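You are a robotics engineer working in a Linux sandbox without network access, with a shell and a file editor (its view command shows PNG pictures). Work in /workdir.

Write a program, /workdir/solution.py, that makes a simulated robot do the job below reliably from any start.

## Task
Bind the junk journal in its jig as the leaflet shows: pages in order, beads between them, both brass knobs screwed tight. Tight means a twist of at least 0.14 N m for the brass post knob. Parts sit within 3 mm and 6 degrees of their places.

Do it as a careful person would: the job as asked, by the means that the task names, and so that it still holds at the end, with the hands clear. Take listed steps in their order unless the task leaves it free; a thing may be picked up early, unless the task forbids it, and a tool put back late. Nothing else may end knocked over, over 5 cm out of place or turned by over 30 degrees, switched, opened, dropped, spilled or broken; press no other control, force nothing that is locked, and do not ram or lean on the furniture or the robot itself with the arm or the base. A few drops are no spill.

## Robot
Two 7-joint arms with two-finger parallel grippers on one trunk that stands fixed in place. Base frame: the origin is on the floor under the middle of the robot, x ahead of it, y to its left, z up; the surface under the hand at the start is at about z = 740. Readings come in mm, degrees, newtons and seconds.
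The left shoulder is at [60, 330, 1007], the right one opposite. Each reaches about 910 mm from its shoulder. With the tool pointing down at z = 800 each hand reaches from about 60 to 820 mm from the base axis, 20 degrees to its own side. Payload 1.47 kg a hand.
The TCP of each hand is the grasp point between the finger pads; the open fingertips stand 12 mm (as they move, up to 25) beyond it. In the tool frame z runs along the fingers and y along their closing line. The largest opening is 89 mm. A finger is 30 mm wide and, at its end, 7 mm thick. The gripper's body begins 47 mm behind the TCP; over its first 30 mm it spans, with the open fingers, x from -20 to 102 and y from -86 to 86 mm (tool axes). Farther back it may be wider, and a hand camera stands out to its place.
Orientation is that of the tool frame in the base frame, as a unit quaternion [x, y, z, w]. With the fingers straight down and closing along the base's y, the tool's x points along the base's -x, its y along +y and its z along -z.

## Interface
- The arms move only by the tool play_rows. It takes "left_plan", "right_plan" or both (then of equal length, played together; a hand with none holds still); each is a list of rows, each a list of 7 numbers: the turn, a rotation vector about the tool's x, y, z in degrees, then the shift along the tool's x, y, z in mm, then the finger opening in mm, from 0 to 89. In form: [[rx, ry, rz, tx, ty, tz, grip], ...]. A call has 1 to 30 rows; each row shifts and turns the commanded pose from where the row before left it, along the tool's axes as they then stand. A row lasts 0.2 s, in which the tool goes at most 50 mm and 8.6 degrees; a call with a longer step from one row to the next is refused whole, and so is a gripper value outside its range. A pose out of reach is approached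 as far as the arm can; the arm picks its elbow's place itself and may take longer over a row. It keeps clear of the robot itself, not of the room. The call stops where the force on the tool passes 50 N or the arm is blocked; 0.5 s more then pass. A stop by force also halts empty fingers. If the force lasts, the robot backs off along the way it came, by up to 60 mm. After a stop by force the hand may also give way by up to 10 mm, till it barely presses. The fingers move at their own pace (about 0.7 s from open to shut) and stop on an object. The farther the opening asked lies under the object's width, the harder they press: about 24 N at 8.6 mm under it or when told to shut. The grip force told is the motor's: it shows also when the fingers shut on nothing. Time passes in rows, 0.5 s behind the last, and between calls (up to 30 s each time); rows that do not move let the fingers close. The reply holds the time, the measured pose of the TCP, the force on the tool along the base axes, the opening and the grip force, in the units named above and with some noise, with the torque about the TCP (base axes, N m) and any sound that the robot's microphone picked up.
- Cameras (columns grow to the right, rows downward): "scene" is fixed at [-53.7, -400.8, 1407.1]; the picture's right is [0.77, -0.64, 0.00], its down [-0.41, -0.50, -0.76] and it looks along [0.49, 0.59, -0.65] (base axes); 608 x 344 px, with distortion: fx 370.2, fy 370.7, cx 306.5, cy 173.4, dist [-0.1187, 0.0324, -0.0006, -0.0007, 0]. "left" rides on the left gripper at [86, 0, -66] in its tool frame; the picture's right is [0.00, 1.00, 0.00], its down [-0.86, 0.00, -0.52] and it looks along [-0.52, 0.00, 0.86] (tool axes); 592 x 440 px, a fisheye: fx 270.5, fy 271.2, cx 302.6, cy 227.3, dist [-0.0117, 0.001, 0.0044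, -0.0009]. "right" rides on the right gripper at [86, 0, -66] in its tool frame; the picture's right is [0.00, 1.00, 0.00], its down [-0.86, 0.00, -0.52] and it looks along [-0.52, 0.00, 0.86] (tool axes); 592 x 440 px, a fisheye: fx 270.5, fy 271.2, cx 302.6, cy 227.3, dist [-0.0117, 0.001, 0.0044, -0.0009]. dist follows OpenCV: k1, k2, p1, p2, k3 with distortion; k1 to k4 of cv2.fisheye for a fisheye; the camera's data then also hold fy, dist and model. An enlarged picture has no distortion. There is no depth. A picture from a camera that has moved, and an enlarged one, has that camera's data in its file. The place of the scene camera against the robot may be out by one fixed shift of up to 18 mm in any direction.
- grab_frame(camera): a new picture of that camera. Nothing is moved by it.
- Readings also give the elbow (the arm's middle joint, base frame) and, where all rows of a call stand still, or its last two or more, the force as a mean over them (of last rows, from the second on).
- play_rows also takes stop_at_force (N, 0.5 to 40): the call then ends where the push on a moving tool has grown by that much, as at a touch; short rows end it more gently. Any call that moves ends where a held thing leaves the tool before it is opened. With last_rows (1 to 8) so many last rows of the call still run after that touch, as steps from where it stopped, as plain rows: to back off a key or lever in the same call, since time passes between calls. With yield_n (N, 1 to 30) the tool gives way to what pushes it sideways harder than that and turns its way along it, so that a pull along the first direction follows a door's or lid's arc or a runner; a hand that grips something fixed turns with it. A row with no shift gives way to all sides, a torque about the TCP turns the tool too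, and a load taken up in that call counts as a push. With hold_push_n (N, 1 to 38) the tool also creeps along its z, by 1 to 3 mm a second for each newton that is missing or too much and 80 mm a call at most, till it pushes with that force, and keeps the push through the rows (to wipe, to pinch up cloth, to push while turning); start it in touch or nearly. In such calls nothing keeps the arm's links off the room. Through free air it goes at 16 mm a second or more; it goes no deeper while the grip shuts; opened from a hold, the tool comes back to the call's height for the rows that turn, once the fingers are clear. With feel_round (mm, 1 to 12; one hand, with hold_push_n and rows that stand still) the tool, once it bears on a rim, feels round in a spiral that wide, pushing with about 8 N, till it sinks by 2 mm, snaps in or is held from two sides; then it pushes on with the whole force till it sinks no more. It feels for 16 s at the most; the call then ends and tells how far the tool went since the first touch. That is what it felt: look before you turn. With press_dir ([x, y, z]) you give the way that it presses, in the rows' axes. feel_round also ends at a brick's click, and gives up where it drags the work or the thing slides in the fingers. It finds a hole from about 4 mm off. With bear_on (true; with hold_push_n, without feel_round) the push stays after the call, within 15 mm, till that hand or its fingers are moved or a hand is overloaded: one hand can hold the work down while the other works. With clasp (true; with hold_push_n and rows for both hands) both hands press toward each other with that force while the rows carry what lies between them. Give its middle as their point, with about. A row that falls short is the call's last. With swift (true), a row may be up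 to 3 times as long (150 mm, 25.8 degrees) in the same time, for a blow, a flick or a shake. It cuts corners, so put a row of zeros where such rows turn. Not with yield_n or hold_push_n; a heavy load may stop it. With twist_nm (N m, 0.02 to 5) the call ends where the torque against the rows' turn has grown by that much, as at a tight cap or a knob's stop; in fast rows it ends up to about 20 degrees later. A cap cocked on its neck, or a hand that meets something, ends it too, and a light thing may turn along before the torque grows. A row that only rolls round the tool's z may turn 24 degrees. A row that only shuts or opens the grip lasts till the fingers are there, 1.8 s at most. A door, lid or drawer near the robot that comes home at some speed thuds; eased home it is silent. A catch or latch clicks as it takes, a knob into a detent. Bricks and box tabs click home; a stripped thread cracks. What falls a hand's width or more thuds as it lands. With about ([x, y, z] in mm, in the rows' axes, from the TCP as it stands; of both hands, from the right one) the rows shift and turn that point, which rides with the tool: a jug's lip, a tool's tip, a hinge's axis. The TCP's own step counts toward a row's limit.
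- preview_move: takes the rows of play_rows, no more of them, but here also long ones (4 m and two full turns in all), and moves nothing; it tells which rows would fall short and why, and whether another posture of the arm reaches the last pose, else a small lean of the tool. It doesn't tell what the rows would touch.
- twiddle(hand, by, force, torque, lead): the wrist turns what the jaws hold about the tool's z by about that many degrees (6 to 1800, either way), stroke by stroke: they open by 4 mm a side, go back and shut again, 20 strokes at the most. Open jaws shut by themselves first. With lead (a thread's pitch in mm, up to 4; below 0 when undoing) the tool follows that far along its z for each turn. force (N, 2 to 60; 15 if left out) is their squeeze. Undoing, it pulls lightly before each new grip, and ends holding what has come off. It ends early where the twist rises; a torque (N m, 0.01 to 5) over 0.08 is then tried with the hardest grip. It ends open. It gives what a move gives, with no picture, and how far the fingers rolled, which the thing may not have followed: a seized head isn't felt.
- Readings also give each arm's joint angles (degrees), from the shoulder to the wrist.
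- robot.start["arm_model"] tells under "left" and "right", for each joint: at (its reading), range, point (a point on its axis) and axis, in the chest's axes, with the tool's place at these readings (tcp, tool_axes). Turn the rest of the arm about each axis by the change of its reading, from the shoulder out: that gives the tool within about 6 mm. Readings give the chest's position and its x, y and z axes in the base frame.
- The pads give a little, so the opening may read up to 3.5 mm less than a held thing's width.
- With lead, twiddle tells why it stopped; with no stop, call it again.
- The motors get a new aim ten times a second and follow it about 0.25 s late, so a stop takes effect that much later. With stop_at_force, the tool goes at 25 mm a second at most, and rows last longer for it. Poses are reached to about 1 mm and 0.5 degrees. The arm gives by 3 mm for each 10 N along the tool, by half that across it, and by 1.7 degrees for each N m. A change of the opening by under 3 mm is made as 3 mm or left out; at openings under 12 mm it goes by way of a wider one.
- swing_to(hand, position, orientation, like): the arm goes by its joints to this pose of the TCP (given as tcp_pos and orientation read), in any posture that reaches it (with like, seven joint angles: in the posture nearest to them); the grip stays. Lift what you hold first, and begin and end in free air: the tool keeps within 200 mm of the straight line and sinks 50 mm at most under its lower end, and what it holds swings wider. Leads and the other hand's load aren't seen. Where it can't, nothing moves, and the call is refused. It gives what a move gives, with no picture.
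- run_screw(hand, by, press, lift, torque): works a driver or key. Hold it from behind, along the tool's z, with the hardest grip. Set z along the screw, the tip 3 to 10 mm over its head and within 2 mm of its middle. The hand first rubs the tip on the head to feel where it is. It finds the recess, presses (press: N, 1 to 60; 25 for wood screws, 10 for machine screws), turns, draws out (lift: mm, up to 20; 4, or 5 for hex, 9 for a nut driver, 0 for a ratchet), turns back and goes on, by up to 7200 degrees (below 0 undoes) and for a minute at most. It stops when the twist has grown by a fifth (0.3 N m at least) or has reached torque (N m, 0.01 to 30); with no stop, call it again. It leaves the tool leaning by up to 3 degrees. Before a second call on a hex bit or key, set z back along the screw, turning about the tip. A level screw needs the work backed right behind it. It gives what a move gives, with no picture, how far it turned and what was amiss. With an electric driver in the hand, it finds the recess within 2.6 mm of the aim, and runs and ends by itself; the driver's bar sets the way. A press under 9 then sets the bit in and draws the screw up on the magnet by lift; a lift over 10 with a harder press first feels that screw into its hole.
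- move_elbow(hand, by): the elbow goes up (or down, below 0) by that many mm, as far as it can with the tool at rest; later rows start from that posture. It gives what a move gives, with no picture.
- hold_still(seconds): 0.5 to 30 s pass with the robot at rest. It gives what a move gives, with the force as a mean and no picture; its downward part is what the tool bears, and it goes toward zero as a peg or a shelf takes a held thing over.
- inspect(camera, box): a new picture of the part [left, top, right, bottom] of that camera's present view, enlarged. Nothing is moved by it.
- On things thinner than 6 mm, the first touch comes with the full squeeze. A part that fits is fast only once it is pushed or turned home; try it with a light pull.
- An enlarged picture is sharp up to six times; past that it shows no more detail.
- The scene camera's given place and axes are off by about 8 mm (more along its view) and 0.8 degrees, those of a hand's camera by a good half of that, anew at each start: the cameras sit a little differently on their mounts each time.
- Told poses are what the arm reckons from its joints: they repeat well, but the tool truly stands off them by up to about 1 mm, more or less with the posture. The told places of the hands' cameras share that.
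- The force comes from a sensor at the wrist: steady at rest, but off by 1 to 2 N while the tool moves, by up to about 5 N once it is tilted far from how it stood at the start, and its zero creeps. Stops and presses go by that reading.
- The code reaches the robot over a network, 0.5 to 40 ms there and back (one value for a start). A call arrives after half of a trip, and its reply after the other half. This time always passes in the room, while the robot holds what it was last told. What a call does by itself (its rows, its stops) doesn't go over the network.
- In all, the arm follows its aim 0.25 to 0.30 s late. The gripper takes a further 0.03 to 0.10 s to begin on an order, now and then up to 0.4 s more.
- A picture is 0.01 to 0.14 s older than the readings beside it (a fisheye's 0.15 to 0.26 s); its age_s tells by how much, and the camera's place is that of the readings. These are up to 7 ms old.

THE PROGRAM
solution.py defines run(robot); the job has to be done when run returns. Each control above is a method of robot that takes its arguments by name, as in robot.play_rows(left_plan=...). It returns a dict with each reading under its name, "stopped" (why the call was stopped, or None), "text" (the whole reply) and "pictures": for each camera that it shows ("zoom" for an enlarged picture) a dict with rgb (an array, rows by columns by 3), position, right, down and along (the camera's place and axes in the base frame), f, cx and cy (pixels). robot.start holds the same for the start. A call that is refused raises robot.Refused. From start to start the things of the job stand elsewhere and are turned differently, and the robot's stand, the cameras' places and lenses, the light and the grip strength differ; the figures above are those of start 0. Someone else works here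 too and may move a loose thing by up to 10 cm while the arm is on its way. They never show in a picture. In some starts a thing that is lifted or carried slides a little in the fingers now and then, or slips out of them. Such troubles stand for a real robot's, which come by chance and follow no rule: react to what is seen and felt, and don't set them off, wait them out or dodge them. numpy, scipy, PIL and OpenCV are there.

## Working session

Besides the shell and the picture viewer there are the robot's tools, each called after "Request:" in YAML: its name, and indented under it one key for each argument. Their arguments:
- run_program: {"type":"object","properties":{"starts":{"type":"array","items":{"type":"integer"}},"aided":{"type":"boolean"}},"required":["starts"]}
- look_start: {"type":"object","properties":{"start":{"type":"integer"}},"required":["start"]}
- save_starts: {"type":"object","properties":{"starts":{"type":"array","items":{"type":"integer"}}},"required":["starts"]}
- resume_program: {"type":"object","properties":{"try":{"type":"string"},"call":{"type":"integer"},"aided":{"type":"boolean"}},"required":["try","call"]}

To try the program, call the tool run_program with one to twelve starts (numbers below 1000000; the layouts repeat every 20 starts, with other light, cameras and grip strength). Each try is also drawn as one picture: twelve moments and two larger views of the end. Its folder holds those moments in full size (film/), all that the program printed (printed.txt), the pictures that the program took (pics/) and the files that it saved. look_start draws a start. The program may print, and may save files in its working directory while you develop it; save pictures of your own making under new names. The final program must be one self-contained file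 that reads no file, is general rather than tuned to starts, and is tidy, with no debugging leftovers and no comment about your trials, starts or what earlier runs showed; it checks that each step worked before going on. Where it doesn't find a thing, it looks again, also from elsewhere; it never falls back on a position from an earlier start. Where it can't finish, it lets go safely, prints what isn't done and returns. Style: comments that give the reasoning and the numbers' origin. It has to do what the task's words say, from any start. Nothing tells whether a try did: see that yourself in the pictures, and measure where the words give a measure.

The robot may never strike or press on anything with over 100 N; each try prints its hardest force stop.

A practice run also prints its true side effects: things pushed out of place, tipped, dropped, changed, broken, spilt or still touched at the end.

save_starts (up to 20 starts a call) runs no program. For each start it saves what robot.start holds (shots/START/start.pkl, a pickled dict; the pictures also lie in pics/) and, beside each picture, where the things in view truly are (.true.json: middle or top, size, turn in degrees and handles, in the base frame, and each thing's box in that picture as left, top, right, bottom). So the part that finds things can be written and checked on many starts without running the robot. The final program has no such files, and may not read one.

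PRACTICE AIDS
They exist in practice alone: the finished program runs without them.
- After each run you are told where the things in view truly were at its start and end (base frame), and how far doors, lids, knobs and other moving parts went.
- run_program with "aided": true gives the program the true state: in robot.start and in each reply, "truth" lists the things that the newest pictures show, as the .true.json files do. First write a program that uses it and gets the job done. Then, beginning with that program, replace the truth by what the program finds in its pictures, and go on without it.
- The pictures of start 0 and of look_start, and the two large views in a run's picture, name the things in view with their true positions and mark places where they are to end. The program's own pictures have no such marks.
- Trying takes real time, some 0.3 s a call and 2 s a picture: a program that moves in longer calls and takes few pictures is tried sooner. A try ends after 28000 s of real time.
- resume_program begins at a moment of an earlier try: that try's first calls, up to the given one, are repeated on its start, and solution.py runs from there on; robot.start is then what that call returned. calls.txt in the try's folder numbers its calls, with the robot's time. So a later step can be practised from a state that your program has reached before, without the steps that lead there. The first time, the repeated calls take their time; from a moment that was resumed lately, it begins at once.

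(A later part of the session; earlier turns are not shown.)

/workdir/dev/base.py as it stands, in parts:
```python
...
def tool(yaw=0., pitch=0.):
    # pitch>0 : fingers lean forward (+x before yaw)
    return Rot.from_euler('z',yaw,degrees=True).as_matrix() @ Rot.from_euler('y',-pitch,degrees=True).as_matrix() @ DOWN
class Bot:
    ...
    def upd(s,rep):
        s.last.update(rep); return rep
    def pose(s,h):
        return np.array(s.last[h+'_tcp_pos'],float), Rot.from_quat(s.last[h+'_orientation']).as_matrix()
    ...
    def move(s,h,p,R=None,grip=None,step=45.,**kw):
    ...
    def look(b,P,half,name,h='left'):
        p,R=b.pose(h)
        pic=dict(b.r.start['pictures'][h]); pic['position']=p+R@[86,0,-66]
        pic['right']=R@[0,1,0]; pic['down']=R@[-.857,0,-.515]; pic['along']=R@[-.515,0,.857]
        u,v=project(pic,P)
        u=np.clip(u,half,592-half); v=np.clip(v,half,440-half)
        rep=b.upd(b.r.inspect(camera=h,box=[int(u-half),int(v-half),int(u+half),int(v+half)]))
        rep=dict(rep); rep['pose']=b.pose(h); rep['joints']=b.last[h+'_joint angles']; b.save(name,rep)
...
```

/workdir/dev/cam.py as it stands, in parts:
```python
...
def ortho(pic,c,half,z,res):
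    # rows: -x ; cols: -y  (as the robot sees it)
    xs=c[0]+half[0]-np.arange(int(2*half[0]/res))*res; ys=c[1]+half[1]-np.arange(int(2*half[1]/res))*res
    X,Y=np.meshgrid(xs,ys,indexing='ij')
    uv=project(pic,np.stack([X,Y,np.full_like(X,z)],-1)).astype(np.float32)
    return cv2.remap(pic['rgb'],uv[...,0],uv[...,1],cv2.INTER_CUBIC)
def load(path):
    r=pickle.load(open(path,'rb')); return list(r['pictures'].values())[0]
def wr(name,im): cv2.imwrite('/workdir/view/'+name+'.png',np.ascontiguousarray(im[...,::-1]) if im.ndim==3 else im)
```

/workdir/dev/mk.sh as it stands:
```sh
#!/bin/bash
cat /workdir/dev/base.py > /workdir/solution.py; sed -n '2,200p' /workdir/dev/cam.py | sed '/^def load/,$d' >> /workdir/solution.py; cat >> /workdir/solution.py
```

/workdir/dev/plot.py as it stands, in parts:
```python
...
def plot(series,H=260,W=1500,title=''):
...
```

```bash
cd /workdir; cat > dev/t.py <<'E'
from cam import *; from plot import *
from scipy.spatial.transform import Rotation as Rot
np.set_printoptions(suppress=True,linewidth=200,precision=3)
R='/workdir/runs/009_start0/'
reps=[pickle.load(open(R+f's{i}.pkl','rb')) for i in range(41)]
pics=[list(r['pictures'].values())[0] for r in reps]
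A0=np.array([[0,1,0],[-.8562,0,-.5166],[-.5166,0,.8562]]).T
def hp(im):
    g=im.astype(np.float32).sum(2); g=cv2.GaussianBlur(g,(0,0),1.5)-cv2.GaussianBlur(g,(0,0),8); return np.clip(g,-15,15)
out=[]
for mode in ('pic','tcp','cmd'):
    O=[]
    for r,p in zip(reps,pics):
        q=dict(p)
        if mode=='tcp':
            Q=r['pose'][1]; q['position']=r['pose'][0]+Q@[86,0,-66.4]; q['right'],q['down'],q['along']=(Q@A0).T
        if mode=='cmd':
            Q=reps[0]['pose'][1]; q['position']=reps[0]['pose'][0]+r['cmd']+Q@[86,0,-66.4]; q['right'],q['down'],q['along']=(Q@A0).T
        O.append(hp(ortho(q,(415,215),(25,25),752.8,.15)))
    E=[]
    for o in O:
        S=cv2.matchTemplate(o,O[0][30:-30,30:-30],cv2.TM_CCOEFF_NORMED); _,m,_,(a,b)=cv2.minMaxLoc(S)
        da=.5*(S[b,a-1]-S[b,a+1])/(S[b,a-1]-2*m+S[b,a+1]); db=.5*(S[b-1,a]-S[b+1,a])/(S[b-1,a]-2*m+S[b+1,a])
        E.append([-(b+db-30)*.15,-(a+da-30)*.15])
    E=np.array(E); print(mode,E.std(0)); out.append(plot(E.T,title=mode,H=200))
D=np.array([p['position']-r['pose'][0]-r['pose'][1]@[86,0,-66.4] for r,p in zip(reps,pics)])
out.append(plot(D.T,title='pic-tcp',H=200))
D=np.array([p['position']-r['cmd']-pics[0]['position'] for r,p in zip(reps,pics)])
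out.append(plot(D.T,title='pic-cmd',H=200))
wr('a',np.vstack(out))
E
cd dev; python3 t.py
```

```text
pic [0.098 0.094]
tcp [0.091 0.106]
cmd [0.333 0.358]
```

View /workdir/view/a.png

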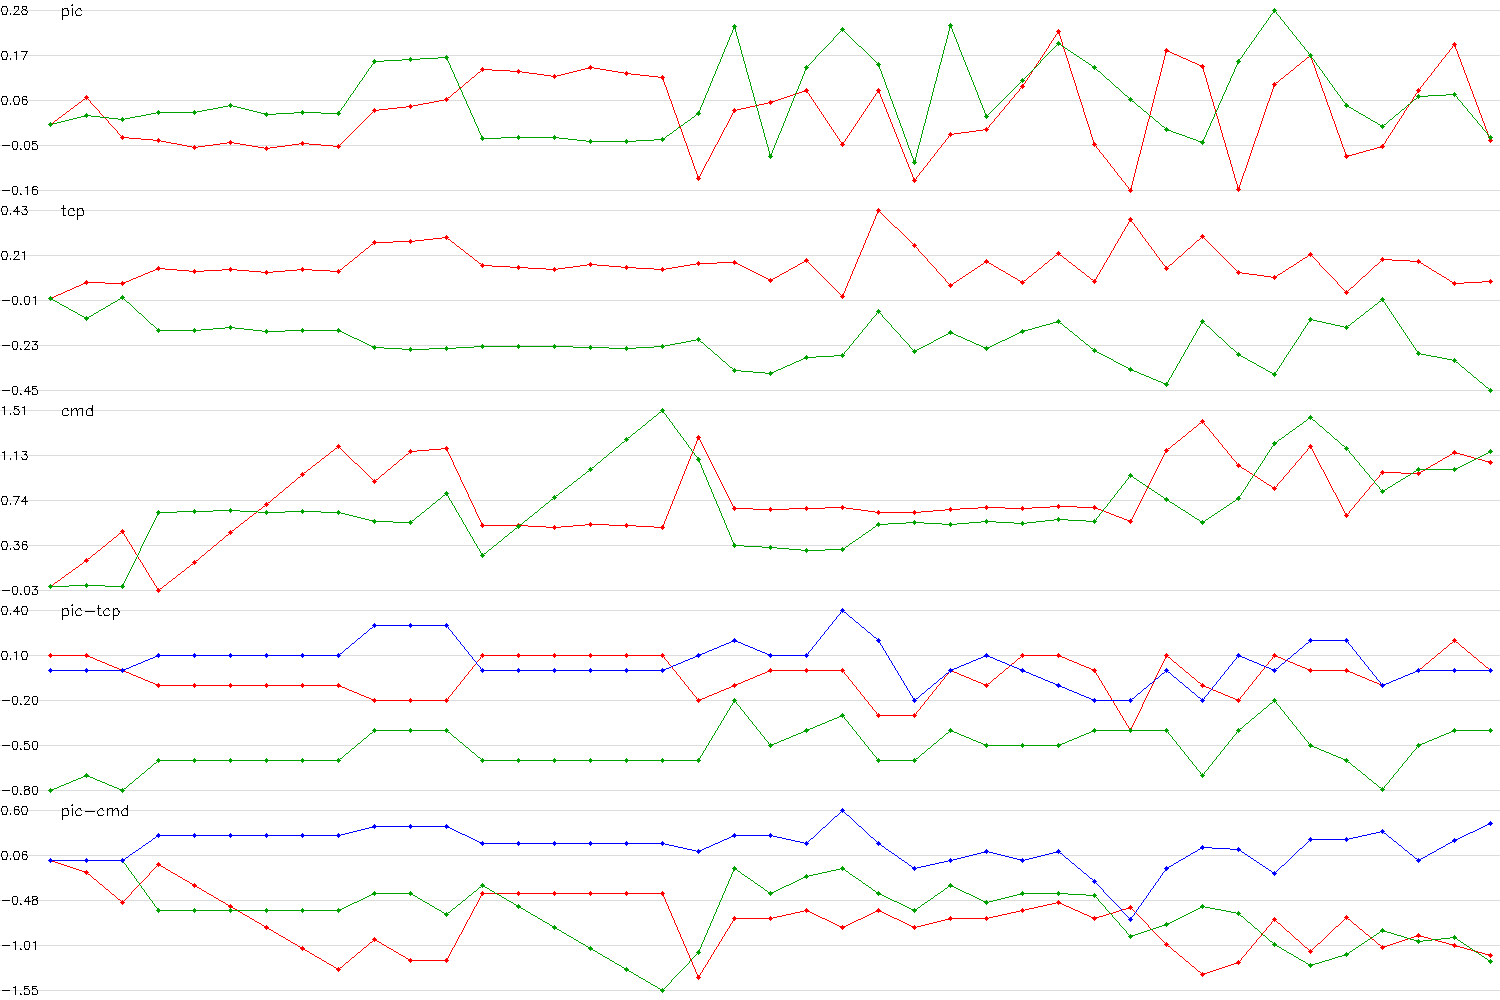

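```bash
cd /workdir; cat >> dev/cam.py <<'E'
from scipy.spatial.transform import Rotation as Rot
A0=np.array([[0,1,0],[-.8562,0,-.5166],[-.5166,0,.8562]]).T
def fixed0(p,x=np.array([1.335,-3.659,0,-0.418,-0.025,0.141])):
    A=np.array([p['right'],p['down'],p['along']]).T; Q=A@A0.T; q=dict(p)
    q['position']=p['position']+Q@x[:3]; q['right'],q['down'],q['along']=(A@Rot.from_rotvec(np.radians(x[3:6])).as_matrix()).T
    return q
def grid(im,c,half,res,step=10):
    im=im.copy()
    for x in np.arange(np.ceil((c[0]-half[0])/step)*step,c[0]+half[0],step):
        r=int(round((c[0]+half[0]-x)/res)); cv2.line(im,(0,r),(12,r),(255,0,0)); cv2.putText(im,'%d'%x,(14,r+4),0,.35,(255,0,0))
    for y in np.arange(np.ceil((c[1]-half[1])/step)*step,c[1]+half[1],step):
        q=int(round((c[1]+half[1]-y)/res)); cv2.line(im,(q,0),(q,12),(255,0,0)); cv2.putText(im,'%d'%y,(q-10,24),0,.35,(255,0,0))
    return im
E
cat > dev/t.py <<'E'
from cam import *
R='/workdir/runs/006_start0/'
def O(n,c,half,z,res): return grid(ortho(fixed0(load(R+n+'.pkl')),c,half,z,res),c,half,res)
wr('a',np.vstack([np.hstack([O('p1',(428,418),(60,80),748,.2),O('c1',(436,6),(60,80),749,.2)]),np.hstack([O('j2',(410,205),(60,80),753,.2),O('b1',(324,61),(15,20),755,.05)])]))
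E
cd dev; python3 t.py
```

```text
(no output)
```

View /workdir/view/a.png

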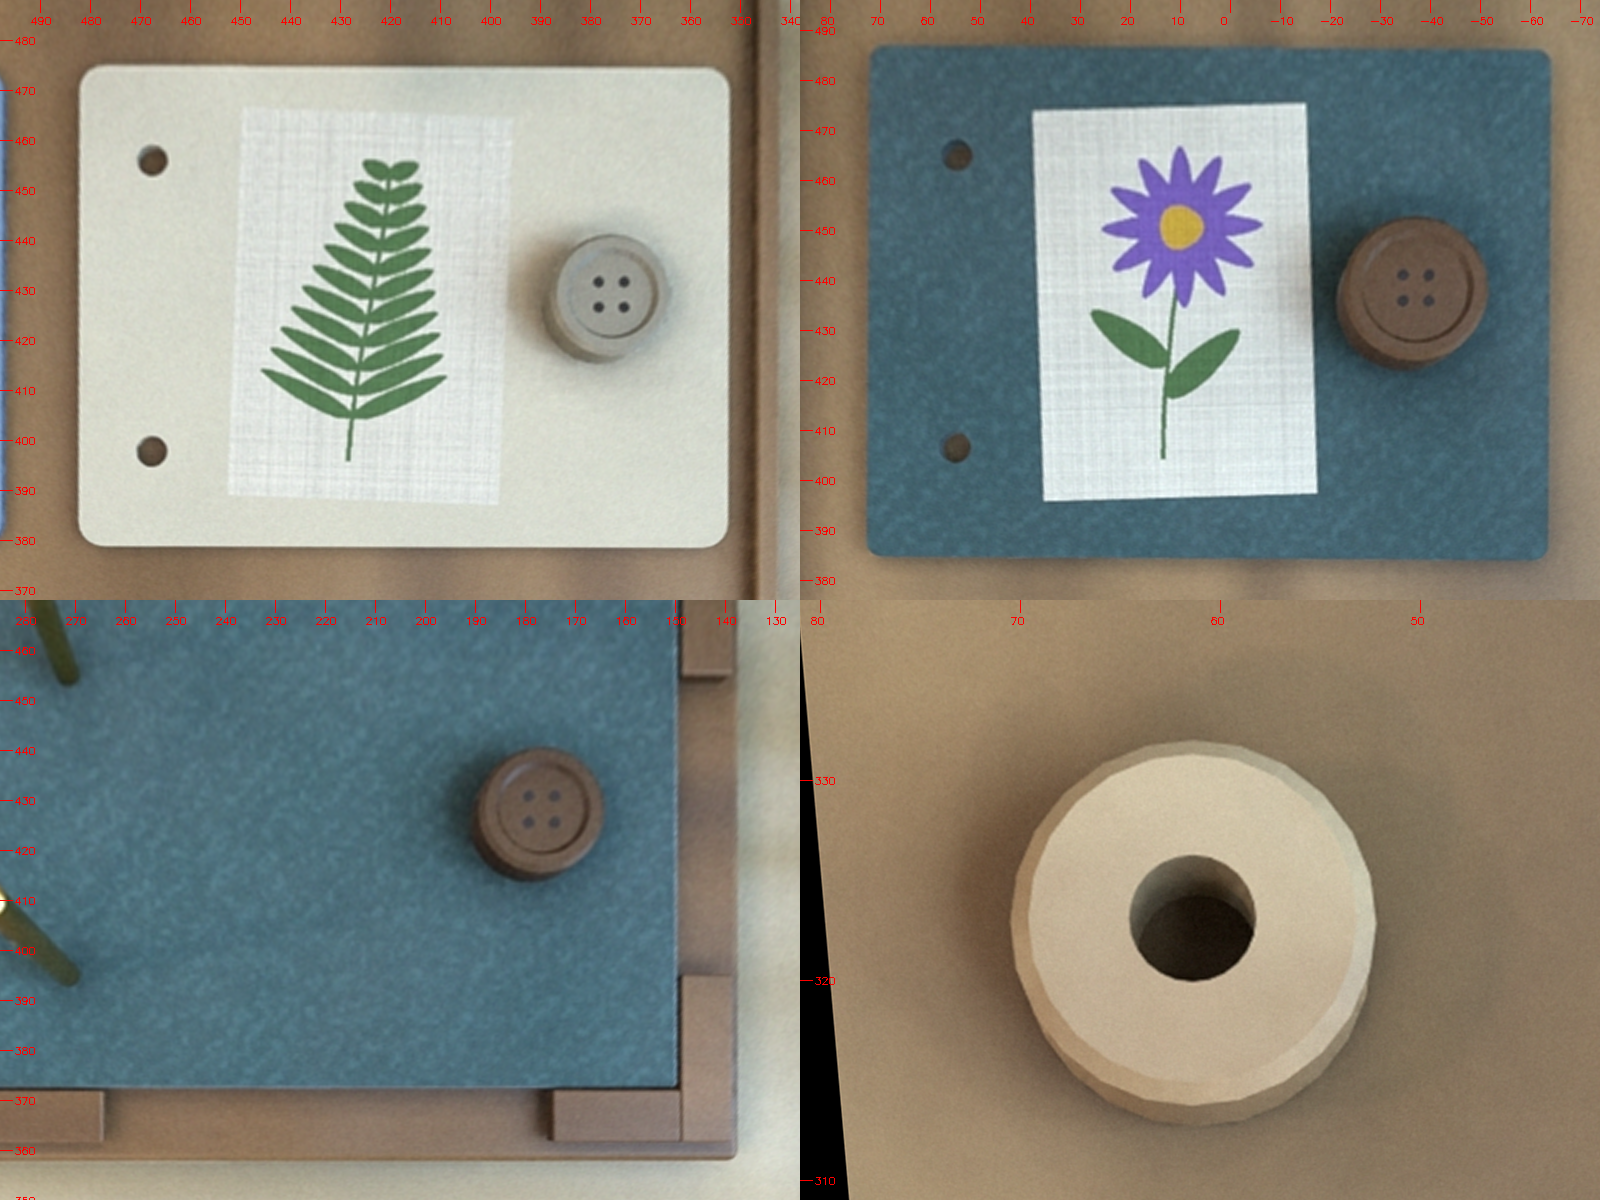

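```bash
cd /workdir; sed -i '/^from scipy.spatial.transform import Rotation as Rot$/,$!b' dev/cam.py; cat >> dev/base.py <<'E'
    def touch(b,h,n=28,d=1.,f=2.,vec=None):
        v=[0,0,d] if vec is None else list(vec)
        rep=b.upd(b.r.play_rows(**{h+'_plan':[[0,0,0,*v,b.grip[h]]]*n},stop_at_force=f))
        return rep
E
dev/mk.sh <<'E'
def run(robot):
    b=Bot(robot); h='left'
    i=0
    for p,yaw in [([470,240,880],0),([470,240,880],60),([420,260,880],120),([470,240,880],-25),([400,260,880],0),([420,180,860],0),([420,300,900],90)]:
        b.move(h,p,tool(yaw,0)); b.upd(robot.hold_still(seconds=0.5))
        b.look([425,235,780],125,f'jig{i}'); b.look([425,272,800],80,f'post{i}'); i+=1
    for name,c in dict(cream=(428,418),brown=(300,418),pink=(301,568),blue=(429,568),cover=(436,6)).items():
        for k,(d,yaw) in enumerate([((60,0,860),0),((0,-30,850),0),((10,50,860),80)]):
            b.move(h,[c[0]+d[0],c[1]+d[1],900],tool(yaw,0))
            b.move(h,[c[0]+d[0],c[1]+d[1],d[2]]); b.upd(robot.hold_still(seconds=0.5))
            b.look([*c,750],120,f'{name}{k}')
        b.move(h,[c[0],c[1],900],tool(0,0))
    b.grip[h]=14
    for name,p in dict(board=(380,-40,780),cover=(436,50,783),back=(425,220,795),backbutton=(425,178,803),page=(428,430,783),button=(428,376,793),post=(395,272+10.5,858),table=(300,200,775)).items():
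        b.move(h,[*b.pose(h)[0][:2],880]); b.move(h,[p[0],p[1],880]); b.move(h,p)
        rep=b.touch(h); print(name,rep['left_tcp_pos'],round(rep['left_tcp_pos'][2]-25.4,1),rep['left_force'],bool(rep['stopped']))
    b.move(h,[320,220,770]); 
    for f in (5,12,20):
        rep=b.touch(h,30,f=f,vec=[-1,0,0]); print('push',rep['left_tcp_pos'],rep['left_force'],bool(rep['stopped']))
    b.move(h,[320,220,770]); b.move(h,[320,220,880]); b.move(h,[470,240,880]); b.look([425,235,780],125,'after')
E
```

```text
(no output)
```

Request:
run_program:
  starts: [0]
  aided: true

```text
start 0: the program ran to its end; ended at 172 s after 133 calls; force stops 0; side effects: binding jig was pushed out of place; picture: runs/010_start0/film.png
truly, at the start (base frame, mm): spacer bead middle [272.0, 62.0, 750.0], turned -90.0 degrees; spacer bead middle [275.0, 23.0, 750.0], turned 11.0 degrees; cream journal page middle [428.0, 418.0, 751.0], turned -90.0 degrees; spacer bead middle [271.0, -42.0, 750.0], turned -90.0 degrees; spacer bead middle [271.0, -94.0, 750.0], turned -90.0 degrees; pink journal page middle [301.0, 568.0, 751.0], turned -90.0 degrees; spacer bead middle [284.0, -161.0, 750.0], turned 76.0 degrees; spacer bead middle [324.0, 61.0, 750.0], turned -90.0 degrees; blue journal page middle [429.0, 568.0, 751.0], turned -90.0 degrees; spacer bead middle [340.0, 3.0, 750.0], turned 151.0 degrees; spacer bead middle [323.0, -43.0, 750.0], turned -90.0 degrees; brown journal page middle [300.0, 418.0, 751.0], turned -90.0 degrees; spacer bead middle [323.0, -95.0, 750.0], turned -90.0 degrees; spacer bead middle [322.0, -147.0, 750.0], turned -90.0 degrees; front cover middle [436.0, 6.0, 753.0], turned -90.0 degrees; brass post knob middle [406.0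, -119.0, 752.0], turned 90.0 degrees
truly, at the end (base frame, mm): spacer bead middle [272.0, 62.0, 750.0], turned -90.0 degrees; spacer bead middle [275.0, 23.0, 750.0], turned 11.0 degrees; cream journal page middle [429.0, 418.0, 751.0], turned -90.0 degrees; spacer bead middle [271.0, -42.0, 750.0], turned -90.0 degrees; spacer bead middle [271.0, -94.0, 750.0], turned -90.0 degrees; pink journal page middle [301.0, 568.0, 751.0], turned -90.0 degrees; spacer bead middle [284.0, -161.0, 750.0], turned 76.0 degrees; spacer bead middle [324.0, 61.0, 750.0], turned -90.0 degrees; blue journal page middle [429.0, 568.0, 751.0], turned -90.0 degrees; spacer bead middle [340.0, 3.0, 750.0], turned 151.0 degrees; spacer bead middle [323.0, -43.0, 750.0], turned -90.0 degrees; brown journal page middle [300.0, 418.0, 751.0], turned -90.0 degrees; spacer bead middle [323.0, -95.0, 750.0], turned -90.0 degrees; spacer bead middle [322.0, -147.0, 750.0], turned -90.0 degrees; front cover middle [436.0, 5.0, 753.0], turned -90.0 degrees; brass post knob middle [406.0, -119.0, 752.0], turned 90.0 degrees
board [380.1, -41.0, 774.2] 748.8 [0.3, 0.3, 1.2] True
cover [436.6, 50.3, 774.2] 748.8 [0.4, 0.1, 0.6] True
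back [425.4, 219.7, 783.4] 758.0 [0.1, 0.1, 0.4] True
backbutton [424.9, 177.5, 792.0] 766.6 [0.4, -0.3, 0.3] True
page [427.4, 431.2, 773.8] 748.4 [0.2, 0.2, 1.4] True
button [427.9, 376.0, 782.3] 756.9 [0.1, -0.4, 1.4] True
post [395.8, 282.8, 848.1] 822.7 [0.0, 0.0, 0.5] True
table [301.0, 199.9, 765.4] 740.0 [-0.4, -0.3, 1.1] True
push [349.9, 219.9, 770.1] [-1.3, 0.4, 0.7] False
push [380.1, 220.3, 769.7] [-1.5, 0.3, 1.6] False
push [409.2, 219.6, 769.7] [-1.1, -0.3, 0.9] False
```

```bash
cd /workdir; cat > dev/t.py <<'E'
from cam import *
R='/workdir/runs/010_start0/'
X=np.array([1.335,-3.659,-5.1,-0.418,-0.025,0.141])
def O(n,c,half,z,res): return grid(ortho(fixed0(load(R+n+'.pkl'),X),c,half,z,res),c,half,res)
C=dict(cream=(428,418),brown=(300,418),pink=(301,568),blue=(429,568))
a=[O(k+'0',c,(56,75),748,.2) for k,c in C.items()]
wr('a',np.vstack([np.hstack(a[:2]),np.hstack(a[2:])]))
wr('b',np.hstack([load(R+f'post{i}.pkl')['rgb'] for i in (0,2,5)]))
E
cd dev; python3 t.py
```

```text
(no output)
```

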